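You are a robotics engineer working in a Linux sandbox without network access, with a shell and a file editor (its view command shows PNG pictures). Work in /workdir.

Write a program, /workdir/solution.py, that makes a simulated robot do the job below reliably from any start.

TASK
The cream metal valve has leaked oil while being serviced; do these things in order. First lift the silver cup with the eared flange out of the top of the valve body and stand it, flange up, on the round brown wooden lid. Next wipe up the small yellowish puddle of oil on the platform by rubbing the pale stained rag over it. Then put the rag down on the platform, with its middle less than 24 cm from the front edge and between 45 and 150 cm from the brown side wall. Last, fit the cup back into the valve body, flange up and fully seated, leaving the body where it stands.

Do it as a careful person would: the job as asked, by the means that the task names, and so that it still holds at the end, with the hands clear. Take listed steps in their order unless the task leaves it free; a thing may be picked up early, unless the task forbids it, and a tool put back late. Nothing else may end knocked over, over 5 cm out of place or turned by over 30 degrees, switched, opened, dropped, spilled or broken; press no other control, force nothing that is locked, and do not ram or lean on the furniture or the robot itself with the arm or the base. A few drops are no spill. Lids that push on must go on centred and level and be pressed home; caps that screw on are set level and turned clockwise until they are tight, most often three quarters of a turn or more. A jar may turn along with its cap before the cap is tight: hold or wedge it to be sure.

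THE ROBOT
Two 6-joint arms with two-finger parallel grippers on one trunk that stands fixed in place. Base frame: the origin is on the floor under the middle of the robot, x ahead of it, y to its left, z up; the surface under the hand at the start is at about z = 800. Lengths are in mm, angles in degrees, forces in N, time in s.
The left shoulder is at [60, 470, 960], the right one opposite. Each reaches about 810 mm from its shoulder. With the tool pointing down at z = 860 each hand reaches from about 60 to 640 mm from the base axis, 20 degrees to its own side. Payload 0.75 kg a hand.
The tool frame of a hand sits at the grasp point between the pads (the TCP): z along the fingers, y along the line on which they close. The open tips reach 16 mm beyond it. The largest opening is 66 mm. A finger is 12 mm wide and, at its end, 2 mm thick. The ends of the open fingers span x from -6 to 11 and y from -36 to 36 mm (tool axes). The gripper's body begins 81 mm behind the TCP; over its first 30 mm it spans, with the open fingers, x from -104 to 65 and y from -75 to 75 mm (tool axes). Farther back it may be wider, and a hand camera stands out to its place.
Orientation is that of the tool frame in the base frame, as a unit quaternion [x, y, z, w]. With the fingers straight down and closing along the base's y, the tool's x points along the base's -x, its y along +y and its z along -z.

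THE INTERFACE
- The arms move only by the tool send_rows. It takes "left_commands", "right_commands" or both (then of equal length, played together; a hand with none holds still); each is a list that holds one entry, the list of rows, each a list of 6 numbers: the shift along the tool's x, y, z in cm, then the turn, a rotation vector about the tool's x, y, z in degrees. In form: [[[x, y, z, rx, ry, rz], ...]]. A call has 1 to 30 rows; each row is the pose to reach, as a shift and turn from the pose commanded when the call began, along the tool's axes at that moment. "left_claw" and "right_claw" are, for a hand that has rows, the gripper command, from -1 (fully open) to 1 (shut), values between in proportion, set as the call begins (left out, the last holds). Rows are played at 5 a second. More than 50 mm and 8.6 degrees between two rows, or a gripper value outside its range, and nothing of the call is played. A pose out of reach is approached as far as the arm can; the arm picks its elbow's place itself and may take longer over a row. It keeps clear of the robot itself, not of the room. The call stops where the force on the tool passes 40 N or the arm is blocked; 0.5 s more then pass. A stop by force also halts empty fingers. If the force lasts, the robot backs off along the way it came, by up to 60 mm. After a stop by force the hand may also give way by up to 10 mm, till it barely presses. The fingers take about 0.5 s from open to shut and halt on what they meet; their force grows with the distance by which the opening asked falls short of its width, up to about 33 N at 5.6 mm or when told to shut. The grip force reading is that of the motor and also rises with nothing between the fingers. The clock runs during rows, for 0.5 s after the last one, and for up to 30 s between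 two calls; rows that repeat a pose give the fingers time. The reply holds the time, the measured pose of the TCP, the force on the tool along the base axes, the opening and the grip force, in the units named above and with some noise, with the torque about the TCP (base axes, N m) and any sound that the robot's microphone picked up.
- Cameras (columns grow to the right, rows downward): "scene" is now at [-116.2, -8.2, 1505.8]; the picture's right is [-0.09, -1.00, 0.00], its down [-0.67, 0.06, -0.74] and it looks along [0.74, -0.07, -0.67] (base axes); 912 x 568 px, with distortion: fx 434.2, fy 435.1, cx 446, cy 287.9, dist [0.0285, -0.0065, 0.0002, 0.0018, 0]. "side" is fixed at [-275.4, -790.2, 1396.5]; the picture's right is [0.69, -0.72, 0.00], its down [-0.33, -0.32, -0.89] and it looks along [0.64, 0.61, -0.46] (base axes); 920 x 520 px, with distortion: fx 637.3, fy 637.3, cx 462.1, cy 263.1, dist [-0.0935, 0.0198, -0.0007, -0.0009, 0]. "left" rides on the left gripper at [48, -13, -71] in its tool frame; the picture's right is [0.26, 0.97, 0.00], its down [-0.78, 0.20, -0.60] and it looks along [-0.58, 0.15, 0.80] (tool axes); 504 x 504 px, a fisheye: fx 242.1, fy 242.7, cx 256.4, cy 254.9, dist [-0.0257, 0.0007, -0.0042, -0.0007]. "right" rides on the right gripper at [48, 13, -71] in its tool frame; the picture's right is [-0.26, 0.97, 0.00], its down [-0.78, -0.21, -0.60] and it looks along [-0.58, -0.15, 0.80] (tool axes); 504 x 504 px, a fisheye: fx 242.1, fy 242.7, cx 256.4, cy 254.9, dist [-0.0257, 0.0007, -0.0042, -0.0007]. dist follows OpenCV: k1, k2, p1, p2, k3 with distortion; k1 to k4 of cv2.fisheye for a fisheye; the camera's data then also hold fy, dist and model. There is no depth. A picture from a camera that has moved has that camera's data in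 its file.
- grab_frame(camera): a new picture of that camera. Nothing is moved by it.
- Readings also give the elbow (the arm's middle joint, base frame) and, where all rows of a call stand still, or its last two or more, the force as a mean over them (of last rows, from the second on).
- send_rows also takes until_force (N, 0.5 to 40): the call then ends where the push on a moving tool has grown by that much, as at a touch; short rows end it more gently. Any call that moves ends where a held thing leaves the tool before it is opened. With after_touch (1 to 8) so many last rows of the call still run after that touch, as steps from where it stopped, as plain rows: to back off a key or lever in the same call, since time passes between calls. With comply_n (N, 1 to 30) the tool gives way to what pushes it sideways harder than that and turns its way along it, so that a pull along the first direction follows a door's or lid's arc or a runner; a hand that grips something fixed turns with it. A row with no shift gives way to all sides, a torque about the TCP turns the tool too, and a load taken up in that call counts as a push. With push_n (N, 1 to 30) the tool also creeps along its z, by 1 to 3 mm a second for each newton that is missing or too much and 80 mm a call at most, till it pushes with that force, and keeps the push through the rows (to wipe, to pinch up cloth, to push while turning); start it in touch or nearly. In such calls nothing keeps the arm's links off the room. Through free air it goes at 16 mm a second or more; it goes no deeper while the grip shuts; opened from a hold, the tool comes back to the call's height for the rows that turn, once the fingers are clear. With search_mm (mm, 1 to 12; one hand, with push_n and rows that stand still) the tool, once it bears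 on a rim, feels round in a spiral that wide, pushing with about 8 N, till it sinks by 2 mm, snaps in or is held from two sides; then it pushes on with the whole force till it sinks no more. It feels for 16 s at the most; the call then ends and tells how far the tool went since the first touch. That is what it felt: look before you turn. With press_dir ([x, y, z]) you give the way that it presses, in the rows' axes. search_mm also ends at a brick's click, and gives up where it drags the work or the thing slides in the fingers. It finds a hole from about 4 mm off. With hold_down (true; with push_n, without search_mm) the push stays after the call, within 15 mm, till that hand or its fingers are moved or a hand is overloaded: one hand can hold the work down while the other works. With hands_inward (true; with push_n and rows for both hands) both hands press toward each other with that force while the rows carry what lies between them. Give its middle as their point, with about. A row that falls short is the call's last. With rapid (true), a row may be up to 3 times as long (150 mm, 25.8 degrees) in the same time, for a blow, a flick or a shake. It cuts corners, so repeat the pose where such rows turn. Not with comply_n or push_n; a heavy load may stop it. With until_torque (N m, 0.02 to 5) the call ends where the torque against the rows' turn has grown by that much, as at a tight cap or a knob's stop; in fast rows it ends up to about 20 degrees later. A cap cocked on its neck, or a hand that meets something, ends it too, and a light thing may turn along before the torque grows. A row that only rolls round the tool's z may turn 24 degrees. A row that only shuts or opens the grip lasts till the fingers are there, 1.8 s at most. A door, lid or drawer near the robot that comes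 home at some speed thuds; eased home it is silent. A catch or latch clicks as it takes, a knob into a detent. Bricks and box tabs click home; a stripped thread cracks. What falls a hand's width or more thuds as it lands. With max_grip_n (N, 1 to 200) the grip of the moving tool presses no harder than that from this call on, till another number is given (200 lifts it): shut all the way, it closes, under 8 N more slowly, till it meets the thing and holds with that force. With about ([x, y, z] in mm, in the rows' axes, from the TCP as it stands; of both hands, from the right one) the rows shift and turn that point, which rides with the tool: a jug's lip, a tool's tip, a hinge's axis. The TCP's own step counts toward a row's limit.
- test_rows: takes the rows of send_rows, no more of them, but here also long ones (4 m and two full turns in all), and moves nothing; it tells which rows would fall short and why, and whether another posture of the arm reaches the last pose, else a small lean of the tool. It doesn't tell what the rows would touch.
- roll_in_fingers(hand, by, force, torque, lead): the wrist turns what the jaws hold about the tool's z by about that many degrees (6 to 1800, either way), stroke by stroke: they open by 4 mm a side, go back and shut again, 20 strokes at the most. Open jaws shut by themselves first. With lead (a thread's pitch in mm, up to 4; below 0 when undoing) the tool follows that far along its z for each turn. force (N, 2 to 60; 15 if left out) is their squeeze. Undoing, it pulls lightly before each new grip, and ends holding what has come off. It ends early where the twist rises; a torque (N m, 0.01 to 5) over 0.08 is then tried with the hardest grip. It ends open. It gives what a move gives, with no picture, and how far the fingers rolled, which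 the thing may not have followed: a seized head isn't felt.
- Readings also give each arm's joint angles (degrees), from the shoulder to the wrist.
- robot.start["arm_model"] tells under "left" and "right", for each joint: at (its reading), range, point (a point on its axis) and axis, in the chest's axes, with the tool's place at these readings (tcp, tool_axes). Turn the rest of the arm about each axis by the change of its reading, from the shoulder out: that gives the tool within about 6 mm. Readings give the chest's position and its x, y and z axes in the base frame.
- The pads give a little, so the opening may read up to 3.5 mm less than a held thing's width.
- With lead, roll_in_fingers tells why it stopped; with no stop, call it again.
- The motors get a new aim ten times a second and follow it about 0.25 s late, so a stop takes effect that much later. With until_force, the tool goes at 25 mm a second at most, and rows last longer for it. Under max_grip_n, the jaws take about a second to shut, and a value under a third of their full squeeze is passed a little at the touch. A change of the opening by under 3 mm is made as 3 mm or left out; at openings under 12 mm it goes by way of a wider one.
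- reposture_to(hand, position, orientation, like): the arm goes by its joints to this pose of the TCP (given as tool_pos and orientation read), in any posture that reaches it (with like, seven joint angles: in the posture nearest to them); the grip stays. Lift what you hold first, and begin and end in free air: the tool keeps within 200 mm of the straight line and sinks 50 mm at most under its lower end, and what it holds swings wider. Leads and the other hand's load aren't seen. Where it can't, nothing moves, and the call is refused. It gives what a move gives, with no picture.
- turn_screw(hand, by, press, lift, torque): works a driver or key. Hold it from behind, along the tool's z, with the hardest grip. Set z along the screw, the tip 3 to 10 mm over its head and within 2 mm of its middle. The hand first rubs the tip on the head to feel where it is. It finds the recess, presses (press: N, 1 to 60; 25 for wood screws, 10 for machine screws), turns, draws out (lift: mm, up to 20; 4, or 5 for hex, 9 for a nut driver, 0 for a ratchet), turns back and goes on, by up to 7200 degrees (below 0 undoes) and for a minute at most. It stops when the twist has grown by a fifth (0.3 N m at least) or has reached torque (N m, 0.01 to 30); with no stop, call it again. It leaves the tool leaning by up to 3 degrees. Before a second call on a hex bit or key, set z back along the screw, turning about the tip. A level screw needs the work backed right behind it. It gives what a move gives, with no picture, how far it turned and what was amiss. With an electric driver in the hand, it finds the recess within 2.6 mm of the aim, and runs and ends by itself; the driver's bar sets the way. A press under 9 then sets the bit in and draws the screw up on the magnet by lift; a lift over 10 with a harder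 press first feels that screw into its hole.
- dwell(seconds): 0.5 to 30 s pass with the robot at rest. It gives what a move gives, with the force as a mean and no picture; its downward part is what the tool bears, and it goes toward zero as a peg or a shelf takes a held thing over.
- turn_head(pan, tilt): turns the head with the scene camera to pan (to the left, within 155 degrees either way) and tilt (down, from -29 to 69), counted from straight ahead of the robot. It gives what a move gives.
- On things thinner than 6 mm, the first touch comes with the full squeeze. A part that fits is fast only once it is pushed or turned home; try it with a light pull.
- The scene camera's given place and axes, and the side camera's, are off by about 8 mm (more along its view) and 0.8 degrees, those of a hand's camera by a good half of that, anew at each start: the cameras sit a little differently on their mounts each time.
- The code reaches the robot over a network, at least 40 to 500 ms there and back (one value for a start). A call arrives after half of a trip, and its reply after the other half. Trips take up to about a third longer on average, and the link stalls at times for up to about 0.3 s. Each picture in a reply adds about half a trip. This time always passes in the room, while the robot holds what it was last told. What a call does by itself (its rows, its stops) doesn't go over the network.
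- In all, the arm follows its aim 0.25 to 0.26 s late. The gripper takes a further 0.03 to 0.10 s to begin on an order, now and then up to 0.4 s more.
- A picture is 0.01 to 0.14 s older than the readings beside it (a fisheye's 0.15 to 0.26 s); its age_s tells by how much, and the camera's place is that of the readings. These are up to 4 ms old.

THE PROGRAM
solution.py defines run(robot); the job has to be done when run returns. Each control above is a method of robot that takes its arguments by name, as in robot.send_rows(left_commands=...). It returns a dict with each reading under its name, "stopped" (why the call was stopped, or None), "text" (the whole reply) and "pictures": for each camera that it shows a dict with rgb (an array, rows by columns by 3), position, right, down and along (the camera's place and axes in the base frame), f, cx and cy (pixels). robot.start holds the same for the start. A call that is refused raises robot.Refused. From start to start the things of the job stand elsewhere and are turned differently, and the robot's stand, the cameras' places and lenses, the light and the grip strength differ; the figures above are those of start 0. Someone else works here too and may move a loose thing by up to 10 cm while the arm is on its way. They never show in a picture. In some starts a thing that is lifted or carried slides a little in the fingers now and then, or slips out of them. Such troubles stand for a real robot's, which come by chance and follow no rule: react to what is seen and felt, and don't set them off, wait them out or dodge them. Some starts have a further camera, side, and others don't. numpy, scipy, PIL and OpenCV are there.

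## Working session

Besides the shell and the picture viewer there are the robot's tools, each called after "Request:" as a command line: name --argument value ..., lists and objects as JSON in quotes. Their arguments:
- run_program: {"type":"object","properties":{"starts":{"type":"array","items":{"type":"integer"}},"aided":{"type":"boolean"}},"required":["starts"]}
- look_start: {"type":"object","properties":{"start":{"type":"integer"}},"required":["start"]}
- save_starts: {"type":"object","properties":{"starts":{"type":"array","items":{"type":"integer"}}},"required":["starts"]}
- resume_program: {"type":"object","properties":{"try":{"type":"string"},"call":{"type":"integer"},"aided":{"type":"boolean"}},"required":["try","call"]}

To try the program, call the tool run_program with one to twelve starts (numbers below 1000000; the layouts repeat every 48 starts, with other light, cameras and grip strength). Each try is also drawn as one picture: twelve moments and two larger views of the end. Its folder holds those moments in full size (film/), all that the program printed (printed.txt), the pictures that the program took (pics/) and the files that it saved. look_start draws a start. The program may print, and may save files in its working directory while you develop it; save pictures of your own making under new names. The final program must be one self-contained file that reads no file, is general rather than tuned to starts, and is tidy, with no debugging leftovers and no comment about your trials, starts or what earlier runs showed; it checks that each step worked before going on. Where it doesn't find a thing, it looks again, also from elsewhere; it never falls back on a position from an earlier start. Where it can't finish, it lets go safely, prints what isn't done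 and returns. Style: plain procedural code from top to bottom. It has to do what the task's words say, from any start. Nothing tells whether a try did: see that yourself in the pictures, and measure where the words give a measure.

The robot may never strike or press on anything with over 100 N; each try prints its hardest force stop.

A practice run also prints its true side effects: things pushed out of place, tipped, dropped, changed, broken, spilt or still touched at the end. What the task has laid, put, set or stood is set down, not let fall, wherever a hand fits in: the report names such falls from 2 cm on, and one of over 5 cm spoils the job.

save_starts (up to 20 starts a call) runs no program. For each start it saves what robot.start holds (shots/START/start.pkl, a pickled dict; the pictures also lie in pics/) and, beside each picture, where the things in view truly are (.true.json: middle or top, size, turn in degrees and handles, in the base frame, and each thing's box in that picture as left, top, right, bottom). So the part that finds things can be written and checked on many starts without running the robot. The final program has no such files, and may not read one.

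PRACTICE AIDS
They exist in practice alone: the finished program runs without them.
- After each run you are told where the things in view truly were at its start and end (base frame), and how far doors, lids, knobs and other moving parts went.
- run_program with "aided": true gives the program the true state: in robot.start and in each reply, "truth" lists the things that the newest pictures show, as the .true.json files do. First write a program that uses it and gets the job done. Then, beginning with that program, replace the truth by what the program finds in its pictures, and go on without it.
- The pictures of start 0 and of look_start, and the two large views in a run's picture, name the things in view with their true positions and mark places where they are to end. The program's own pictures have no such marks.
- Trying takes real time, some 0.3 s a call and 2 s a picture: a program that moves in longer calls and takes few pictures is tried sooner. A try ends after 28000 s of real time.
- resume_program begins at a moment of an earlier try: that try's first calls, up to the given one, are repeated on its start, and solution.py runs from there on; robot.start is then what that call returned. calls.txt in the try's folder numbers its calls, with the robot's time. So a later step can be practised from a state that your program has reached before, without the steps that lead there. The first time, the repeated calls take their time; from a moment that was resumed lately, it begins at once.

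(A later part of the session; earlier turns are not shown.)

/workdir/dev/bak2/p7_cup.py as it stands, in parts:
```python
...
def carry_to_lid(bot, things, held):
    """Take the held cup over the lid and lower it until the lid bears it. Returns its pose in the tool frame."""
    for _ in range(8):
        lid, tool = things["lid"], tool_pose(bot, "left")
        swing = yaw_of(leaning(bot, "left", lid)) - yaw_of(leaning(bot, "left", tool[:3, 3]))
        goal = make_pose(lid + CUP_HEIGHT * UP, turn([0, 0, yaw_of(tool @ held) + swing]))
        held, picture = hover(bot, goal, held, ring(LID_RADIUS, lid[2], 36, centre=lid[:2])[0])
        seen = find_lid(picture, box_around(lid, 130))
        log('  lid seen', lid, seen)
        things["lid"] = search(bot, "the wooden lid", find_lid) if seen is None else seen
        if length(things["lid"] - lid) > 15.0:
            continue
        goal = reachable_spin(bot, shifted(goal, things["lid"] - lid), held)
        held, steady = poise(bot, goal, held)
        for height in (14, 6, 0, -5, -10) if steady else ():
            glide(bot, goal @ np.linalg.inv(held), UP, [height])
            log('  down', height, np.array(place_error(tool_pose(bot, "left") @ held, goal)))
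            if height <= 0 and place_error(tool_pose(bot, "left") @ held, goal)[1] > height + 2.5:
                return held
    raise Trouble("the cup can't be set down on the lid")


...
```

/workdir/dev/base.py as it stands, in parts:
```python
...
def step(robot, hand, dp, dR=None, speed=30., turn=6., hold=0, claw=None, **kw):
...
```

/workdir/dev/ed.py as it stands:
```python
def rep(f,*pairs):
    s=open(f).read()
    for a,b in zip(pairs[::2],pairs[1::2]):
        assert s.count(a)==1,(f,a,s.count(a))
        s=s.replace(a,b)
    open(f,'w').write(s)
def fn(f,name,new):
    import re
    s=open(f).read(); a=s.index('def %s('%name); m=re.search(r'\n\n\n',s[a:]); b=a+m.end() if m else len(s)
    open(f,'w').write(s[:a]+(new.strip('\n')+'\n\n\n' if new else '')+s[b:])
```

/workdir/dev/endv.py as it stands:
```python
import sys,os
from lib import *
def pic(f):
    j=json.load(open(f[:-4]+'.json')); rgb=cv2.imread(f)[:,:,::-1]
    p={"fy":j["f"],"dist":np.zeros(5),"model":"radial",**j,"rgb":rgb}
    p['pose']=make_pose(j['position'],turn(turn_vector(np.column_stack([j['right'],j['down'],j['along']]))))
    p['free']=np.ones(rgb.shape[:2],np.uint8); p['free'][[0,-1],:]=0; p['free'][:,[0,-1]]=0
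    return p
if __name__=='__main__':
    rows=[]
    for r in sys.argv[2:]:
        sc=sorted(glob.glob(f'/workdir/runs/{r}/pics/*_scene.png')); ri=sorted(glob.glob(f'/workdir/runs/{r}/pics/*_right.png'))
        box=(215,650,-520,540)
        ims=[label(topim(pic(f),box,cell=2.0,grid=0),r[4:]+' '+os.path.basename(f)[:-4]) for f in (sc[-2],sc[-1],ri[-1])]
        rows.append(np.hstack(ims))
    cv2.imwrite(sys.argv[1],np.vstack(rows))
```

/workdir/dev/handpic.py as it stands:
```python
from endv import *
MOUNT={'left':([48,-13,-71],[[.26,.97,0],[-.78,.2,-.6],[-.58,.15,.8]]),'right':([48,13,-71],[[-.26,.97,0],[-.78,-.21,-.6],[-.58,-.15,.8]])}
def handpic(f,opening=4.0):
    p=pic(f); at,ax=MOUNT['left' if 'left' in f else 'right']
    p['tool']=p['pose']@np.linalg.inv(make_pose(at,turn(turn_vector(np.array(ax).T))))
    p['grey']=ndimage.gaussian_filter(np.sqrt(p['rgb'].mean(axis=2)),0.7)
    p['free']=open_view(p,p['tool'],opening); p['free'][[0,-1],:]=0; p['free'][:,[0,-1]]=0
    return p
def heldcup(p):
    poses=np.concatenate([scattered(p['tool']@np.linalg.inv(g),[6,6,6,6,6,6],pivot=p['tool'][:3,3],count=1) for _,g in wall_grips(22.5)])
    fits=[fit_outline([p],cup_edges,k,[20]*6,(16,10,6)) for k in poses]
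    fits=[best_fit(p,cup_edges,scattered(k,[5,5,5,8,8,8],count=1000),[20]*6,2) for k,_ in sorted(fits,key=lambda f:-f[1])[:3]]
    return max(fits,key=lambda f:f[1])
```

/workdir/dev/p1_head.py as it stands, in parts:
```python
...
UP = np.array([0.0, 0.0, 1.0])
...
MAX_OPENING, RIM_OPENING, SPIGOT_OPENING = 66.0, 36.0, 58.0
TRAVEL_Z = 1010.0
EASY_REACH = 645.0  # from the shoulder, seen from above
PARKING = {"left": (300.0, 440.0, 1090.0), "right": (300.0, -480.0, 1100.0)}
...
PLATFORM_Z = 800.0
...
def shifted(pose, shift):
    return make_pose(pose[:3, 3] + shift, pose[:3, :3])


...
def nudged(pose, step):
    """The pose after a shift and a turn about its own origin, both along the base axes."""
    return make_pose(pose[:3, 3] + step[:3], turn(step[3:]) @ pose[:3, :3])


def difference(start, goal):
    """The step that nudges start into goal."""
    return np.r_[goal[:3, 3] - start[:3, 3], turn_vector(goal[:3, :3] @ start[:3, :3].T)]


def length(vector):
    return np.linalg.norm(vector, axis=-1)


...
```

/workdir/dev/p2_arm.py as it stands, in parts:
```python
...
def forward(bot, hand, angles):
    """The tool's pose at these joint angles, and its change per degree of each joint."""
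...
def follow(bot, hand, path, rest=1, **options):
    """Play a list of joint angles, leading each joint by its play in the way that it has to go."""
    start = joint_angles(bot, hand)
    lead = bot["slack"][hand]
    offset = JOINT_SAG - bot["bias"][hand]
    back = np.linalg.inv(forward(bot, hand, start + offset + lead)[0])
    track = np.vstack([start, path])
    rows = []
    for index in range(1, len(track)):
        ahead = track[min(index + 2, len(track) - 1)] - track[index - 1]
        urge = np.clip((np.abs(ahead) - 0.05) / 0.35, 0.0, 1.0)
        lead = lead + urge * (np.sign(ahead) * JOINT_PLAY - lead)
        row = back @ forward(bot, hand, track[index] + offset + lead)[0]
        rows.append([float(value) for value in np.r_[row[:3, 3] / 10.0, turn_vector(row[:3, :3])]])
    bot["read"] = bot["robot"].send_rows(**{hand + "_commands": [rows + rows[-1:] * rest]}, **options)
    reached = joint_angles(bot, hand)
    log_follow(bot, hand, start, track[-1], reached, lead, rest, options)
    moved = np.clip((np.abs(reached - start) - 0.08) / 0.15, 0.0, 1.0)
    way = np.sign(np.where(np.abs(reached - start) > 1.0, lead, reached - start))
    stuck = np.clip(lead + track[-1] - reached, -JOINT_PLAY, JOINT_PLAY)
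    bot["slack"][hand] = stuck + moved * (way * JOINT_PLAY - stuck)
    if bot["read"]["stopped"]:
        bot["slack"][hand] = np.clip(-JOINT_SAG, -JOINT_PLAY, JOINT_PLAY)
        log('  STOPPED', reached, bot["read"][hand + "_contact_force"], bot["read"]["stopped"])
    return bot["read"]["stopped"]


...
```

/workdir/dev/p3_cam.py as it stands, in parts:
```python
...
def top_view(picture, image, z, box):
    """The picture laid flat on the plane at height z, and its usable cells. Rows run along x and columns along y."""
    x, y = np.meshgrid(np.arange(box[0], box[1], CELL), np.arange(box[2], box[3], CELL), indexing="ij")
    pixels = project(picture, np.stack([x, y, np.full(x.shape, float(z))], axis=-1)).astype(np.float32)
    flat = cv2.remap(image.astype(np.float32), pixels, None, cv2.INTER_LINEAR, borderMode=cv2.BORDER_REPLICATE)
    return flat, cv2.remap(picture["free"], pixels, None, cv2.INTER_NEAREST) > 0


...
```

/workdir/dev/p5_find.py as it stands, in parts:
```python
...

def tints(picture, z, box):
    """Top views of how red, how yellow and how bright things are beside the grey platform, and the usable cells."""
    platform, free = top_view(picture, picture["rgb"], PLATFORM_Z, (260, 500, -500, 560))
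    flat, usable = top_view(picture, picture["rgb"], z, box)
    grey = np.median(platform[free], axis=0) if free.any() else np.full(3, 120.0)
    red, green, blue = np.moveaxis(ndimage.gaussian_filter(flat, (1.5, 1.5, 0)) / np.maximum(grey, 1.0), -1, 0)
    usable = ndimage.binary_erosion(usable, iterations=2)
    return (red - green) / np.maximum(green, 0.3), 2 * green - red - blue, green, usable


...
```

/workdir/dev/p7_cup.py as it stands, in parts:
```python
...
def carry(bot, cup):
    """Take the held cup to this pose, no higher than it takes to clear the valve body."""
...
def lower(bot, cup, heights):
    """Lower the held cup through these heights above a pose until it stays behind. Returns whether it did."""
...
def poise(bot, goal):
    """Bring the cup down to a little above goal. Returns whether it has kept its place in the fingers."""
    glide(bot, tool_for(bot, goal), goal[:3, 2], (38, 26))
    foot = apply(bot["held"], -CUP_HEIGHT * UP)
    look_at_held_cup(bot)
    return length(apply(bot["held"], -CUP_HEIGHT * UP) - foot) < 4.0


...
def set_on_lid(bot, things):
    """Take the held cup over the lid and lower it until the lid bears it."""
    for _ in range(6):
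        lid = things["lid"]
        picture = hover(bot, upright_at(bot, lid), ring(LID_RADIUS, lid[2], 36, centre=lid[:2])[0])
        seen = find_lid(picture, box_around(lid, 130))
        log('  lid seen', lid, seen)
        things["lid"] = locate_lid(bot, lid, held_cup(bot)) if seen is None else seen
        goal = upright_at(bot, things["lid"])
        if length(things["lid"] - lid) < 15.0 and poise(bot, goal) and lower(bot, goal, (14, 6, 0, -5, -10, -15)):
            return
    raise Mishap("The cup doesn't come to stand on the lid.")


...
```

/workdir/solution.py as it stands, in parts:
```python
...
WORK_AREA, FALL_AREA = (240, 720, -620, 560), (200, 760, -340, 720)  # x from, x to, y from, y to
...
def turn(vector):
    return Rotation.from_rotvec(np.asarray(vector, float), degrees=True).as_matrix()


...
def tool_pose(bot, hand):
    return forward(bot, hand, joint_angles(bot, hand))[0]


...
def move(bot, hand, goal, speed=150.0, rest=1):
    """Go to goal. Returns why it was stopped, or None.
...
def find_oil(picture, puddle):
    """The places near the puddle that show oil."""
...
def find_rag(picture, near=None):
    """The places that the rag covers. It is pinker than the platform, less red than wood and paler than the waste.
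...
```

```bash
cd /workdir/dev; cat mk; echo ---; cat nowipe.py; echo ---; cat dbg.py | cut -c1-220; echo ---; cat brief.py | cut -c1-200
python3 - <<'EOF'
from ed import *
rep('p5_find.py','''    grey = np.median(platform[free], axis=0) if free.any() else np.full(3, 120.0)
    red, green, blue = np.moveaxis(ndimage.gaussian_filter(flat, (1.5, 1.5, 0)) / np.maximum(grey, 1.0), -1, 0)
''','''    red, green, blue = np.moveaxis(ndimage.gaussian_filter(flat, (1.5, 1.5, 0)) / platform_grey(picture), -1, 0)
''','''    platform, free = top_view(picture, picture["rgb"], PLATFORM_Z, (260, 500, -500, 560))
    flat, usable''','''    flat, usable''','''def tints(picture, z, box):''','''def platform_grey(picture):
    """The platform's colour in this picture. The lid is left out, as it can fill most of a hand's view."""
    flat, free = top_view(picture, picture["rgb"], PLATFORM_Z, (260, 500, -500, 560))
    if not free.any():
        return np.full(3, 120.0)
    colours = np.maximum(flat[free], 1.0)
    redness = colours[:, 0] / colours[:, 1]
    return np.median(colours[redness < np.percentile(redness, 20) + 0.2], axis=0)


def tints(picture, z, box):''')
rep('p7_cup.py','''        if length(things["lid"] - lid) < 15.0 and poise(bot, goal) and lower(bot, goal, (14, 6, 0, -5, -10, -15)):
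            return
''','''        if length(things["lid"] - lid) > 15.0:
            continue
        if seen is None:
            carry(bot, shifted(goal, 50 * UP))
        if poise(bot, goal) and lower(bot, goal, (14, 6, 0, -5, -10, -15)):
            return
''')
rep('p2_arm.py','''    back = np.linalg.inv(forward(bot, hand, start + offset + lead)[0])
''','''    aim = forward(bot, hand, start + offset + lead)[0]
    back = np.linalg.inv(aim)
''','''        row = back @ forward(bot, hand, track[index] + offset + lead)[0]
''','''        step = difference(aim, forward(bot, hand, track[index] + offset + lead)[0])
        aim = nudged(aim, step / max(1.0, length(step[:3]) / ROW_SHIFT, length(step[3:]) / ROW_TURN))
        row = back @ aim
''')
rep('p1_head.py','''TRAVEL_Z = 1010.0
''','''ROW_SHIFT, ROW_TURN = 49.0, 8.4  # the longest step between two rows
TRAVEL_Z = 1010.0
''')
EOF
grep -n "def glide" -A6 p7_cup.py
```

```text
#!/bin/bash
cd /workdir/dev; (cat p[0-9]_*.py; echo; cat dbg.py; echo "$2"; cat $1) > ../solution.py
---
def wipe_up_oil(*a): return None
def leave_rag(bot, *a): park(bot, 'left')
---

import pickle
np.set_printoptions(suppress=True, linewidth=200, precision=1)
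SNAPS = []
def look(bot, camera, tag=''):
    if camera in HANDS:
        bot["read"] = bot["robot"].dwell(seconds=0.5)
    r = bot["robot"].grab_frame(camera=camera)
    shot = r["pictures"][camera]
    import sys
    tag = tag or '/'.join(sys._getframe(k).f_code.co_name for k in (2, 3))
    bot['truth'] = {t['name']: t for t in r.get('truth', [])}
    d = dict(camera=camera, shot=shot, tag=tag, truth=bot['truth'], bot={k: ({a: b for a, b in v.items() if a != 'pictures'} if k == 'read' else v) for k, v in bot.items() if k in ('read', 'arms', 'chest', 'slack', 'moun
    f = sys._getframe(1)
    while f and 'things' not in f.f_locals: f = f.f_back
    d['things'] = f and {k: v for k, v in f.f_locals['things'].items() if k != 'overview'}
    pickle.dump(d, open('s%03d.pkl' % len(SNAPS), 'wb')); SNAPS.append(bot['read']['time'])
    return prepare(bot, camera, shot)
def truth(r, name):
    for t in r['truth']:
        if t['name'] == name: return t
def state(bot, hand):
    r = bot['read']
    return 'F%s op%.1f/%.0f %s' % (np.array(r.get(hand + '_mean force', r[hand + '_contact_force'])), r[hand + '_opening'], r[hand + '_finger_force'], r['stopped'] or '')
def log(*a):
    with open('log.txt', 'a') as f: print('%3d t%3.0f' % (len(SNAPS) - 1, SNAPS[-1] if SNAPS else 0), *a, file=f)
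def decode(G):
    flip = int(G[:2, 1] @ G[:2, 3] < 0)
    R = G[:3, :3] @ (turn([0, 0, 180 * flip]) @ turn([0, 180, 0])).T
    a, tilt, lean = Rotation.from_matrix(R).as_euler('ZXY', degrees=True)
    x, r, z = turn([0, 0, -a]) @ apply(G, TIP)
    return np.array([wrap(a + 90), flip, lean, tilt, -z, r, x])
def log_follow(bot, hand, start, target, reached, lead, rest, options):
    if not options and not bot['read']['stopped']:
        with open('follow.txt', 'a') as f: print(*['%.3f' % v for v in np.r_[HANDS.index(hand), rest, bot['read'][hand + '_opening'], start, target, reached, bot['slack'][hand], lead, tool_pose(bot, hand)[:3, 3] - should
def true_spigot(bot, cup, body):
    T = {t['name']: t for t in bot['read'].get('truth', [])}
    if 'valve body seat' in T and 'flanged cup' in T:
        return body[:3, :3].T @ (np.array(T['flanged cup']['centre']) - 28 * cup[:3, 2] - T['valve body seat']['top']) + [1, 2.8, -8.5]
def true_cup(bot):
    T = {t['name']: t for t in bot['read'].get('truth', [])} or bot.get('truth', {})
    t = T.get('flanged cup')
    return '' if t is None else 'TRUE %s tilt %s' % (np.array(t['centre']), t.get('tilt', 0))
---
import sys,glob,re
# one compact line per run
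for d in sorted(glob.glob('/workdir/runs/%s*'%sys.argv[1])):
    out=[]; sh=[]; hd=[]; tc=0
    def flush():
        global sh,hd,tc
        if hd: out.append('h%.2f t%.0f..%.0f d%.0f..%.0f r%.0f'%(min(h[0] for h in hd),-hd[0][1][3],-hd[-1][1][3],hd[0][1][4],hd[-1][1][4],hd[0][1][5]))
        if sh: out.append('s%.2f'%min(sh))
        if tc: out.append('touch%d'%tc)
        sh=[];hd=[];tc=0
    for l in open(d+'/log.txt'):
        t=re.sub(r'^ *-?\d+ t *\d+ +','',l.rstrip()); A=[[float(x) for x in re.findall(r'-?\d+\.?\d*',a)] for a in re.findall(r'\[([^\[\]]*)\]',t)]; w=t.split()
        if not w: continue
        if w[0]=='pick': flush(); out.append('| %s %.0f/%d/%.0f e%.0f'%(w[1][-4:],*A[0][:3],A[1][2])+(' T%s@%.0f,%.0f,%.0f'%(w[-1],*A[2]) if 'TRUE' in t and A[2][2]<900 and not(A[2][2]==866 and w[-1]=
        elif w[0]=='sight': sh.append(float(w[1]))
        elif w[0]=='held': hd.append((float(w[1]),A[1]))
        elif w[0]=='touch': tc+=1
        elif w[0]=='STOPPED': out.append('STOP@%s(e%.0f%s)'%(l.split()[0],A[0][2],' left-tool' if 'left the tool' in t else ''))
        elif w[0]=='MISHAP': out.append('MISHAP@%s(%s)'%(l.split()[0],' '.join(w[2:6])))
        elif w[0] in('seated?','on'): flush(); out.append('=%s'%A[0])
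        elif w[0]=='oil': out.append('oil'+w[2])
        elif w[0]=='lifted': out.append('rag'+re.search(r'op[\d.]+',t)[0])
        elif t.startswith('rag lies'): out.append('lies%.0f/%.0f'%(float(w[-2]),float(w[-1])))
    flush(); print(d.split('start')[1],*out)
57:def glide(bot, tool, way, distances):
58-    """Take the hand along a line through tool in short steps, each of which makes up for the last one's miss."""
59-    for distance in distances:
60-        goal = shifted(tool, distance * way)
61-        move(bot, bot["hand"], goal, 12.0 + 0.6 * length(goal[:3, 3] - tool_pose(bot, bot["hand"])[:3, 3]))
62-
63-
```

```bash
cd /workdir/dev; cat > greyv.py <<'EOF'
from handpic import *
from multiprocessing import Pool
def one(f):
    p=pic(f) if 'scene' in f else handpic(f)
    plat,fr=top_view(p,p['rgb'],800,(260,500,-500,560))
    if not fr.any(): return f,0,0,1,1
    old=np.median(plat[fr],axis=0); new=platform_grey(p)
    return f,new[0]/new[1]-old[0]/old[1],new[1]/old[1]-1,old[0]/old[1],new[0]/new[1]
fs=[f for f in glob.glob('/workdir/runs/03[0-2]_*/pics/*.png') if 'side' not in f]
with Pool(4) as P: R=P.map(one,fs,20)
for kind in ('scene','left','right'):
    r=np.array([x[1:] for x in R if kind in x[0]])
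    print(kind,len(r),'d(R/G)',np.percentile(r[:,0],[0,1,50,99,100]).round(3).tolist(),'d bright',np.percentile(r[:,1],[0,1,50,99,100]).round(3).tolist(),'R/G max old/new',r[:,2].max().round(2),r[:,3].max().round(2))
EOF
python3 greyv.py
```

```text
scene 418 d(R/G) [-0.008, -0.007, -0.002, 0.001, 0.001] d bright [0.003, 0.003, 0.011, 0.022, 0.024] R/G max old/new 1.06 1.06
left 809 d(R/G) [-0.256, -0.111, -0.001, 0.003, 0.006] d bright [0.0, 0.0, 0.012, 0.2, 0.353] R/G max old/new 1.3 1.13
right 416 d(R/G) [-0.217, -0.126, -0.0, 0.001, 0.001] d bright [-0.047, -0.0, 0.001, 0.096, 0.132] R/G max old/new 1.26 1.07
```

```bash
cd /workdir/dev; python3 - <<'EOF'
from ed import *
rep('p7_cup.py','''        move(bot, bot["hand"], goal, 12.0 + 0.6 * length(goal[:3, 3] - tool_pose(bot, bot["hand"])[:3, 3]))
''','''        gap = length(goal[:3, 3] - tool_pose(bot, bot["hand"])[:3, 3])
        move(bot, bot["hand"], goal, min(12.0 + 0.6 * gap, 150.0))
''')
EOF
cat > regv.py <<'EOF'
from handpic import *
import final_v1 as O, collections
from multiprocessing import Pool
def red(v): return None if v is None else (np.mean(v,axis=0) if np.ndim(v)==2 else np.atleast_1d(v))
def one(r):
    out=[]; sc=sorted(glob.glob(r+'/pics/*_scene.png'))[1:]; P=[pic(f) for f in sc]
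    def cmp(name,p,*a):
        o,n=red(getattr(O,name)(p,*a)),red(globals()[name](p,*a))
        out.append((name+('_near' if a and name=='find_rag' else '')+('_hand' if 'tool' in p else ''),r[-10:],'both none' if o is None and n is None else 'LOST' if n is None else 'gained' if o is None else float(length(o-n)))); return n
    wall=cmp('find_side_wall',P[1]); edge=cmp('find_front_edge',P[2]); pud=cmp('find_puddle',P[3]); lid=cmp('find_lid',P[4]); rag=cmp('find_rag',P[-2])
    cmp('find_rag',P[-1],np.array([345,pud[1]-230]))
    n=lambda f:int(f.split('/')[-1][:3]); R=sorted(glob.glob(r+'/pics/*_right.png'))
    mid=[f for f in R if n(sc[-2])<n(f)<n(sc[-1])]; before=[f for f in R if n(f)<n(sc[-2])][-1]
    cmp('find_rag',handpic(mid[0],66),rag)
    for tag,f in (('oil before',before),('oil after',mid[-1])):
        p=handpic(f,66); out.append((tag+' old',r,4.*len(O.find_oil(p,pud)))); out.append((tag+' new',r,4.*len(find_oil(p,pud))))
    _,_,br,_=tints(P[-2],810,WORK_AREA); c=((find_rag(P[-2])-[WORK_AREA[0],WORK_AREA[2]])/2).astype(int); out.append(('rag brightness',r,float(np.percentile(br[c[:,0],c[:,1]],75))))
    return out
with Pool(4) as Q: R=sum(Q.map(one,sorted(glob.glob('/workdir/runs/03[0-2]_*'))),[])
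for k in dict.fromkeys(x[0] for x in R):
    v=[x[2] for x in R if x[0]==k]; f=[x for x in v if isinstance(x,float)]
    print(k,len(f),'min %.2f max %.2f'%(min(f),max(f)),[(x[1],x[2]) for x in R if x[0]==k and not isinstance(x[2],float)])
EOF
python3 regv.py
cat > moved.py <<'EOF'

RNG=[None]
def off(place):
    while True:
        a=RNG[0].uniform(0,360); d=turn([0,0,a])@[RNG[0].choice([35.,60.,85.,100.]),0,0]
        if 285<place[0]+d[0]<(480 if place[0]<520 else 640): return d
_stand,_seat,_pick_rag,_search,_find_lid=stand_cup_on_lid,seat_cup,pick_rag,search,find_lid
BLIND=[False]; ONCE=[True]
def stand_cup_on_lid(bot,things,cup):
    RNG[0]=np.random.default_rng(int(abs(bot['robot'].start['left_tool_pos'][0])*10))
    d=off(cup[:3,3]); e=off(things['lid']); BLIND[0]=RNG[0].random()<.4
    print('TEST valve off by',d[:2],'lid off by',e[:2],'hand blind to lid',BLIND[0])
    things['body']=shifted(things['body'],d); things['lid']=things['lid']+e
    return _stand(bot,things,shifted(cup,d))
def find_lid(picture,box=WORK_AREA):
    return None if BLIND[0] and 'tool' in picture else _find_lid(picture,box)
def search(bot,name,finder,pan=0.0):
    f=_search(bot,name,finder,pan)
    if name=='the rag' and ONCE[0]:
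        ONCE[0]=False; d=off(f.mean(axis=0))[:2]; print('TEST rag off by',d); f=f+d
    return f
def seat_cup(bot,things,cup):
    d=off(cup[:3,3]); e=off(things['body'][:3,3])
    print('TEST cup and lid off by',d[:2],'body off by',e[:2])
    things['body']=shifted(things['body'],e); things['lid']=things['lid']+d
    return _seat(bot,things,shifted(cup,d))
EOF
./mk moved.py; python3 -c "import ast;ast.parse(open('../solution.py').read())" && echo built
```

```text
find_side_wall 36 min 0.00 max 2.00 []
find_front_edge 36 min 0.00 max 0.00 []
find_puddle 36 min 0.00 max 2.00 []
find_lid 36 min 0.00 max 6.32 []
find_rag 36 min 0.00 max 0.68 []
find_rag_near 36 min 0.00 max 0.69 []
find_rag_near_hand 36 min 0.00 max 6.90 []
oil before old 36 min 4272.00 max 6160.00 []
oil before new 36 min 4272.00 max 6160.00 []
oil after old 36 min 0.00 max 0.00 []
oil after new 36 min 0.00 max 0.00 []
rag brightness 36 min 1.40 max 1.57 []
built
```

Request:
run_program --starts '[1464,1465,1466,1467,1468,1469]' --aided false

```text
start 1464: the program ran to its end; ended at 522 s after 270 calls; force stops 0; side effects: none; picture: runs/033_start1464/film.png
truly, at the start (base frame, mm): flanged cup middle [379.0, 9.0, 905.0], turned 72.0 degrees; wooden lid middle [454.0, 185.0, 819.0], turned -47.0 degrees; wiping rag middle [579.0, -328.0, 806.0], its own corners [[458.0, -243.0, 801.0], [508.0, -422.0, 801.0], [663.0, -464.0, 801.0], [610.0, -190.0, 801.0]], 78% lying open; platform front strip top [340.0, -200.0, 800.0], turned -90.0 degrees; valve body seat top [371.0, 10.0, 877.0], turned 84.0 degrees; valve body middle [378.0, 8.0, 841.0], turned 84.0 degrees; flake of brake lining middle [548.0, 296.0, 801.0], turned -82.0 degrees; oily cotton waste middle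 [639.0, 173.0, 819.0]
truly, at the end (base frame, mm): flanged cup middle [379.0, 5.0, 905.0], turned 73.0 degrees; wooden lid middle [454.0, 185.0, 819.0], turned -47.0 degrees; wiping rag middle [360.0, -444.0, 811.0], its own corners [[304.0, -511.0, 801.0], [420.0, -365.0, 806.0], [398.0, -394.0, 810.0], [326.0, -477.0, 801.0]], 23% lying open; platform front strip top [340.0, -200.0, 800.0], turned -90.0 degrees; valve body seat top [371.0, 7.0, 877.0], turned 84.0 degrees; wire brush middle [515.0, -650.0, 820.0], turned -86.0 degrees; flake of brake lining middle [548.0, 296.0, 801.0], turned -82.0 degrees; degreaser spray trigger middle [527.0, -816.0, 1025.0], turned to -0.0 degrees (shut 0.0, open 20.0); pale cotton waste middle [616.0, 374.0, 825.0]; plaster chip middle [576.0, 249.0, 802.0], turned -60.0 degrees
truly, parts that move: degreaser spray trigger turns from 0 (shut) to 20 (open) degrees: -0 at the start, -0 to -0 on the way, -0 at the end
TEST valve off by [-12.8  32.6] lid off by [-43.3  73.2] hand blind to lid True
The cup isn't where it was.
TEST rag off by [22.1 55.8]
TEST cup and lid off by [-4.9 59.8] body off by [-35.   -1.7]
The cup isn't where it was.
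All done.

start 1465: the program ran to its end; ended at 725 s after 315 calls; force stops 0; side effects: none; picture: runs/033_start1465/film.png
truly, at the start (base frame, mm): flanged cup middle [321.0, 36.0, 905.0], turned 4.0 degrees; wooden lid middle [399.0, 226.0, 819.0], turned -43.0 degrees; wiping rag middle [579.0, -228.0, 806.0], its own corners [[458.0, -143.0, 801.0], [508.0, -322.0, 801.0], [663.0, -364.0, 801.0], [610.0, -90.0, 801.0]], 78% lying open; platform front strip top [340.0, -100.0, 800.0], turned -90.0 degrees; valve body seat top [320.0, 44.0, 877.0], turned 16.0 degrees; valve body middle [321.0, 36.0, 841.0], turned 16.0 degrees
truly, at the end (base frame, mm): flanged cup middle [322.0, 35.0, 905.0], turned 6.0 degrees; wooden lid middle [401.0, 232.0, 819.0], turned -40.0 degrees; wiping rag middle [375.0, -306.0, 809.0], its own corners [[407.0, -438.0, 802.0], [416.0, -217.0, 801.0], [369.0, -161.0, 805.0], [312.0, -327.0, 800.0]], 35% lying open; platform front strip top [340.0, -100.0, 800.0], turned -90.0 degrees; valve body seat top [319.0, 42.0, 877.0], turned 17.0 degrees; degreaser spray trigger middle [527.0, -716.0, 1025.0], turned to -0.0 degrees (shut 0.0, open 20.0); wire brush middle [515.0, -550.0, 820.0], turned -86.0 degrees; flake of brake lining middle [548.0, 396.0, 801.0], turned -82.0 degrees; degreaser spray middle [540.0, -750.0, 935.0], turned -70.0 degrees; plaster chip middle [576.0, 349.0, 802.0], turned -60.0 degrees; pale cotton waste middle [616.0, 474.0, 825.0]; nut middle [614.0, -565.0, 818.0], turned -50.0 degrees; steel parts dish middle [640.0, -580.0, 821.0], turned -90.0 degrees
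truly, parts that move: degreaser spray trigger turns from 0 (shut) to 20 (open) degrees: -0 at the start, -0 to -0 on the way, -0 at the end
TEST valve off by [84.  54.2] lid off by [14.  32.1] hand blind to lid False
The cup isn't where it was.
The cup isn't between the fingers.
TEST rag off by [-22.6  81.9]
TEST cup and lid off by [ 22.9 -55.5] body off by [ 81.3 -24.7]
The cup isn't where it was.
All done.

start 1466: the program ran to its end; ended at 612 s after 292 calls; force stops 0; side effects: none; picture: runs/033_start1466/film.png
truly, at the start (base frame, mm): flanged cup middle [384.0, 83.0, 905.0], turned 6.0 degrees; wooden lid middle [286.0, 288.0, 819.0], turned -47.0 degrees; wiping rag middle [579.0, -278.0, 806.0], its own corners [[458.0, -194.0, 801.0], [508.0, -372.0, 801.0], [663.0, -414.0, 801.0], [610.0, -140.0, 801.0]], 78% lying open; platform front strip top [340.0, -150.0, 800.0], turned -90.0 degrees; valve body seat top [382.0, 91.0, 877.0], turned 18.0 degrees; valve body middle [384.0, 83.0, 841.0], turned 18.0 degrees; plaster chip middle [576.0, 299.0, 802.0], turned -60.0 degrees; flake of brake lining middle [548.0, 345.0, 801.0], turned -82.0 degrees
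truly, at the end (base frame, mm): flanged cup middle [385.0, 82.0, 905.0], turned 8.0 degrees; wooden lid middle [286.0, 288.0, 819.0], turned -48.0 degrees; wiping rag middle [343.0, -431.0, 811.0], its own corners [[268.0, -433.0, 801.0], [379.0, -487.0, 802.0], [363.0, -368.0, 802.0], [340.0, -399.0, 802.0]], 23% lying open; platform front strip top [340.0, -150.0, 800.0], turned -90.0 degrees; valve body seat top [383.0, 90.0, 877.0], turned 18.0 degrees; degreaser spray trigger middle [527.0, -766.0, 1025.0], turned to -0.0 degrees (shut 0.0, open 20.0); wire brush middle [515.0, -600.0, 820.0], turned -86.0 degrees; flake of brake lining middle [548.0, 345.0, 801.0], turned -82.0 degrees; pale cotton waste middle [616.0, 424.0, 825.0]; plaster chip middle [576.0, 299.0, 802.0], turned -60.0 degrees; nut middle [614.0, -615.0, 818.0], turned -50.0 degrees; valve body middle [385.0, 83.0, 841.0], turned 18.0 degrees; degreaser spray middle [540.0, -800.0, 935.0], turned -70.0 degrees
truly, parts that move: degreaser spray trigger turns from 0 (shut) to 20 (open) degrees: -0 at the start, -0 to -0 on the way, -0 at the end
TEST valve off by [30.4 79.4] lid off by [46.3 38.1] hand blind to lid True
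The cup isn't where it was.
TEST rag off by [-38.4 -46.1]
TEST cup and lid off by [ 52.5 -66.9] body off by [18.2 29.9]
The cup isn't where it was.
All done.

start 1467: the program ran to its end; ended at 750 s after 360 calls; force stops 0; side effects: none; picture: runs/033_start1467/film.png
truly, at the start (base frame, mm): flanged cup middle [416.0, -63.0, 905.0], turned 131.0 degrees; wooden lid middle [406.0, 270.0, 819.0], turned 172.0 degrees; wiping rag middle [579.0, -328.0, 806.0], its own corners [[458.0, -244.0, 801.0], [508.0, -422.0, 801.0], [663.0, -464.0, 801.0], [610.0, -190.0, 801.0]], 78% lying open; platform front strip top [340.0, -200.0, 800.0], turned -90.0 degrees; valve body seat top [411.0, -69.0, 877.0], turned 143.0 degrees; valve body middle [416.0, -64.0, 841.0], turned 143.0 degrees; flake of brake lining middle [548.0, 295.0, 801.0], turned -82.0 degrees; oily cotton waste middle [639.0, 173.0, 819.0]
truly, at the end (base frame, mm): flanged cup middle [417.0, -63.0, 905.0], turned 133.0 degrees; wooden lid middle [406.0, 270.0, 819.0], turned 172.0 degrees; wiping rag middle [330.0, -484.0, 813.0], its own corners [[305.0, -515.0, 800.0], [345.0, -529.0, 804.0], [393.0, -448.0, 800.0], [340.0, -466.0, 802.0]], 18% lying open; platform front strip top [340.0, -200.0, 800.0], turned -90.0 degrees; valve body seat top [412.0, -69.0, 877.0], turned 143.0 degrees; flake of brake lining middle [548.0, 295.0, 801.0], turned -82.0 degrees; wire brush middle [515.0, -650.0, 820.0], turned -86.0 degrees; degreaser spray trigger middle [527.0, -816.0, 1025.0], turned to -0.0 degrees (shut 0.0, open 20.0); pale cotton waste middle [616.0, 374.0, 825.0]; plaster chip middle [576.0, 249.0, 802.0], turned -60.0 degrees
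truly, parts that move: degreaser spray trigger turns from 0 (shut) to 20 (open) degrees: -0 at the start, -0 to -0 on the way, -0 at the end
TEST valve off by [ -1.9 -34.9] lid off by [-26.8  22.5] hand blind to lid True
The cup isn't where it was.
TEST rag off by [-12.7  84. ]
TEST cup and lid off by [34.6 -5.4] body off by [ -0.3 -85. ]
The cup isn't where it was.
All done.

start 1468: the program ran to its end; ended at 580 s after 287 calls; force stops 0; side effects: none; picture: runs/033_start1468/film.png
truly, at the start (base frame, mm): flanged cup middle [418.0, -35.0, 905.0], turned 91.0 degrees; wooden lid middle [348.0, 279.0, 819.0], turned 147.0 degrees; wiping rag middle [579.0, -278.0, 806.0], its own corners [[458.0, -194.0, 801.0], [508.0, -372.0, 801.0], [663.0, -414.0, 801.0], [610.0, -140.0, 801.0]], 78% lying open; platform front strip top [340.0, -150.0, 800.0], turned -90.0 degrees; valve body seat top [411.0, -36.0, 877.0], turned 103.0 degrees; valve body middle [418.0, -35.0, 841.0], turned 103.0 degrees
truly, at the end (base frame, mm): flanged cup middle [419.0, -37.0, 905.0], turned 80.0 degrees; wooden lid middle [348.0, 279.0, 819.0], turned 147.0 degrees; wiping rag middle [313.0, -434.0, 812.0], its own corners [[273.0, -465.0, 801.0], [337.0, -455.0, 808.0], [371.0, -426.0, 802.0], [327.0, -412.0, 800.0]], 19% lying open; platform front strip top [340.0, -150.0, 800.0], turned -90.0 degrees; valve body seat top [411.0, -37.0, 877.0], turned 102.0 degrees; degreaser spray trigger middle [527.0, -766.0, 1025.0], turned to -0.0 degrees (shut 0.0, open 20.0); wire brush middle [515.0, -600.0, 820.0], turned -86.0 degrees; flake of brake lining middle [548.0, 345.0, 801.0], turned -82.0 degrees; pale cotton waste middle [616.0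, 424.0, 825.0]
truly, parts that move: degreaser spray trigger turns from 0 (shut) to 20 (open) degrees: -0 at the start, -0 to -0 on the way, -0 at the end
TEST valve off by [-84.8  -5.7] lid off by [52.9 28.3] hand blind to lid False
The cup isn't where it was.
TEST rag off by [ 52.7 -85. ]
TEST cup and lid off by [-57.7  16.4] body off by [-6.3 84.8]
The cup isn't where it was.
All done.

start 1469: the program ran to its end; ended at 497 s after 277 calls; force stops 0; side effects: none; picture: runs/033_start1469/film.png
truly, at the start (base frame, mm): flanged cup middle [431.0, 84.0, 905.0], turned 151.0 degrees; wooden lid middle [296.0, 272.0, 819.0], turned 169.0 degrees; wiping rag middle [579.0, -228.0, 806.0], its own corners [[458.0, -143.0, 801.0], [508.0, -322.0, 801.0], [663.0, -364.0, 801.0], [610.0, -90.0, 801.0]], 78% lying open; platform front strip top [340.0, -100.0, 800.0], turned -90.0 degrees; valve body seat top [428.0, 76.0, 877.0], turned 163.0 degrees; valve body middle [431.0, 84.0, 841.0], turned 163.0 degrees
truly, at the end (base frame, mm): flanged cup middle [432.0, 84.0, 905.0], turned 152.0 degrees; wooden lid middle [296.0, 272.0, 819.0], turned 169.0 degrees; wiping rag middle [327.0, -380.0, 812.0], its own corners [[260.0, -398.0, 801.0], [360.0, -453.0, 807.0], [386.0, -356.0, 803.0], [345.0, -357.0, 801.0]], 23% lying open; platform front strip top [340.0, -100.0, 800.0], turned -90.0 degrees; valve body seat top [428.0, 77.0, 877.0], turned 163.0 degrees; degreaser spray trigger middle [527.0, -716.0, 1025.0], turned to -0.0 degrees (shut 0.0, open 20.0); wire brush middle [515.0, -550.0, 820.0], turned -86.0 degrees; flake of brake lining middle [548.0, 396.0, 801.0], turned -82.0 degrees; plaster chip middle [576.0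, 349.0, 802.0], turned -60.0 degrees; pale cotton waste middle [616.0, 474.0, 825.0]; degreaser spray middle [540.0, -750.0, 935.0], turned -70.0 degrees; nut middle [614.0, -565.0, 818.0], turned -50.0 degrees
truly, parts that move: degreaser spray trigger turns from 0 (shut) to 20 (open) degrees: -0 at the start, -0 to -0 on the way, -0 at the end
TEST valve off by [-18.4 -98.3] lid off by [57.8 16. ] hand blind to lid False
The cup isn't where it was.
TEST rag off by [-57.2 -62.8]
TEST cup and lid off by [ 98.2 -18.9] body off by [ -1.8 -60. ]
The cup isn't where it was.
All done.
```

```bash
cd /workdir/dev; python3 brief.py 033 | cut -c1-520; sed -n '/pick/,/on lid/p' ../runs/033_start1465/log.txt | head -32 | cut -c1-170; grep -i -E 'rag|oil|lifted|pinch' ../runs/033_start1465/log.txt | cut -c1-170; python3 endv.py /tmp/a.png 033_start1464 033_start1465 033_start1466 033_start1467 033_start1468 033_start1469
```

```text
1464 s0.78 | llid 52/1/0 e85 MISHAP@18(cup isn't where it) s0.41 =[194.9, 38.2, 7.1] | llid 90/1/-0 e79 h0.78 t29..30 d21..20 r30 s0.82 =[5.0, -0.8, 0.8] ragop2.0 oil0 lies151/1192 | lody 90/1/-0 e94 MISHAP@36(cup isn't where it) s0.17 =[214.6, -26.1, 7.7] | lody 52/1/10 e103 h0.56 t14..12 d21..22 r33 s0.70 touch2 =[5.1, -0.3, 0.3]
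1465 s0.73 | llid 90/0/0 e92 MISHAP@18(cup isn't where it) s0.15 =[209.9, 38.6, 6.7] | llid 90/1/-0 e98 STOP@26(e118 left-tool) MISHAP@26(cup isn't between the) h0.75 t27..27 d23..23 r30 s0.20 =[131.2, -38.1, 1.0] | llid 129/1/0 e121 h0.79 t13..13 d24..23 r32 s0.83 =[6.2, -0.3, 0.9] ragop1.9 oil0 lies163/1209 | lody 129/0/0 e109 MISHAP@47(cup isn't where it) s0.12 =[204.7, -63.1, 7.6] | lody 129/1/0 e120 h0.76 t13..9 d23..26 r32 s0.79 touch1 =[1.2, -0.2, 0.4]
1466 s0.76 | llid 52/0/-0 e78 MISHAP@18(cup isn't where it) s0.18 =[221.9, 37.7, 6.5] | llid 90/0/0 e96 h0.74 t27..27 d22..22 r31 s0.82 =[4.1, -1.5, 0.6] ragop3.1 oil0 lies123/1247 | lody 90/0/0 e112 MISHAP@40(cup isn't where it) s0.15 =[191.7, -62.8, 7.2] | lody 129/0/0 e138 h0.73 t12..11 d22..22 r33 s0.85 touch2 =[1.4, -1.0, 0.4]
1467 s0.75 | r_on 90/1/-0 e100 MISHAP@18(cup isn't where it) s0.20 =[362.8, 38.4, 6.9] | r_on 90/0/0 e92 h0.69 t26..27 d23..23 r31 s0.75 =[210.8, -40.2, 0.8] | llid 52/1/0 e96 h0.66 t13..13 d23..23 r32 s0.75 =[27.0, -0.2, 1.1] ragop3.0 oil0 lies127/1298 | l_on 52/1/0 e93 MISHAP@45(cup isn't where it) s0.16 =[449.9, 6.4, 7.6] | l_on 90/0/0 e81 h0.76 t26..26 d24..23 r32 s0.81 =[230.4, -62.6, 7.4] | rody 90/0/0 e91 h0.62 t27..26 d23..23 r32 s0.77 touch2 =[1.1, -0.2, 0.8]
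1468 s0.84 | llid 52/0/-0 e68 MISHAP@18(cup isn't where it) s0.16 =[327.2, 38.7, 7.0] | llid 90/1/10 e60 h0.65 t27..28 d22..22 r30 s0.77 =[6.9, -0.1, 0.9] ragop3.1 oil0 lies104/1282 | lody 52/1/0 e144 MISHAP@39(cup isn't where it) s0.13 =[236.7, -38.4, 7.8] | lody 90/1/-0 e130 h0.71 t29..29 d22..22 r30 s0.81 touch3 =[1.4, 0.1, 0.3]
1469 s0.83 | llid -76/0/-10 e71 MISHAP@18(cup isn't where it) s0.17 =[239.1, 38.6, 7.0] | llid 52/1/0 e72 h0.66 t13..13 d24..24 r31 s0.70 =[6.8, -0.4, 0.5] ragop3.2 oil0 lies115/1274 | lody -90/0/-10 e113 MISHAP@41(cup isn't where it) s0.14 =[286.9, -13.2, 7.3] | lody 52/1/10 e137 h0.63 t12..13 d22..22 r31 s0.76 touch1 =[1.3, -0.2, 0.5]
 17 t135 pick llid [ 90.    0.    0.  -27.5  22.5  30.7   0. ] [37.6 19.6 91.5 19.6 57.5 32.4] 31.26584536151902 
 18 t147   sight 0.16 [399.5  80.7 933.9] [ -5.6 -12.8   1.9  -4.3   8.8   6. ]
 18 t147 MISHAP The cup isn't where it was.
 19 t165   sight 0.15 [375.5  82.7 926.5] [-29.5 -10.8  -5.6  -1.    5.2 -29.2]
 20 t175   find 5.9 (array([323.9,  42.9, 901.1]), 8)
 21 t185   sight 0.91 [321.4  39.4 932.2] [-5.1 -0.4  3.4  0.1 -3.5  0.3]
 22 t193 on lid? [209.9  38.6   6.7] [412.  234.1 838. ]
 22 t193 pick llid [ 90.    1.   -0.  -27.5  22.5  30.7  -0. ] [  51.2   15.1   98.4   17.1   51.3 -134.2] 20.825630132559468 
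 23 t210   sight 0.84 [322.2  39.6 933. ] [ 0.8  0.2  0.8  0.3 -0.3  0.7]
 24 t217   sight 0.83 [322.2  40.1 932.2] [-0.   0.5 -0.8  0.2  0.2 -0.2]
 25 t224   sight 0.75 [322.6  40.2 932.3] [ 0.5  0.1  0.1 -0.2 -0.1 -0.1]
 25 t224   at grip [-0.3 -0.3  0.7 -0.3  0.  -0. ]
 26 t236   held 0.75 12.7 [325.4  37.2 965.1] [ 89.    1.    0.1 -27.   22.6  30.2  -0.9]
 26 t236   STOPPED [  36.1   -5.3  117.7   14.1   43.4 -120.4] [2.1, -0.9, 0.9] stopped in row 7 (left hand): the held thing left the tool; the commanded pose is now the 
 26 t236 MISHAP The cup isn't between the fingers.
 27 t263   sight 0.20 [326.7  44.  915.4] [  5.3   4.5 -16.8  -9.2 -10.5 -15.9]
 28 t272   find 7.7 (array([334.6, 143.4, 825.8]), 2)
 29 t282   sight 0.91 [329.2 142.9 855.9] [-6.4 -0.6  2.1 -0.5 -1.6  0.6]
 30 t288 on lid? [131.2 -38.1   1. ] [416.  240.1 838. ]
 30 t288 pick llid [129.    1.    0.  -14.   22.5  32.1  -0. ] [  48.8   11.1  120.9    5.4   34.1 -103. ] 24.095996020729046 
 31 t304   sight 0.89 [330.8 144.4 855.4] [ 1.5  1.4 -0.5  0.3 -0.4  0.2]
 32 t311   sight 0.87 [331.  145.1 855.7] [ 0.2  0.8  0.3 -0.1 -0.4  0.3]
 33 t318   sight 0.83 [330.9 145.4 855.7] [-0.1  0.2  0.   0.1 -0.1  0.2]
 33 t318   at grip [ 0.1  0.6 -0.4  0.   0.1  0.1]
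 34 t330   held 0.79 8.2 [329.7 146.8 888.7] [126.7   1.   -1.  -12.9  23.5  32.5  -0.8]
 35 t337   held 0.80 8.2 [417.  201.8 943.9] [126.8   1.   -0.8 -12.5  23.1  31.9  -0.8]
 35 t337   lid seen [416.  240.1 838. ] [400.  236.1 838. ]
 36 t340   held 0.82 8.2 [416.9 201.9 942.9] [126.8   1.   -0.7 -12.7  22.9  31.9  -0.6]
 37 t347   held 0.81 8.2 [399.1 194.7 942.5] [126.9   1.   -0.9 -12.6  22.8  31.8  -0.5]
 37 t347   lid seen [400.  236.1 838. ] [400.  236.1 838. ]
 38 t355   held 0.82 8.2 [400.1 237.7 917.9] [126.8   1.   -0.6 -12.7  23.   32.2  -0.6]
 38 t355   down 14 [ 1.3 -0.3 14.8]
 44 t416 rag [ 539.4 -144.1] 28484 (array([ 561.3, -179.9]), 10820)
 44 t416   pinch F[9.2 7.3 8.6] op66.0/0  [ 540.6 -142.6  802.9]
 44 t416   lifted F[ 5.7  3.6 -7.2] op1.9/24 
 45 t554 oil left 0
 46 t561 rag lies [ 371.2 -332.6] 163.17295536356755 1208.601505457424
```

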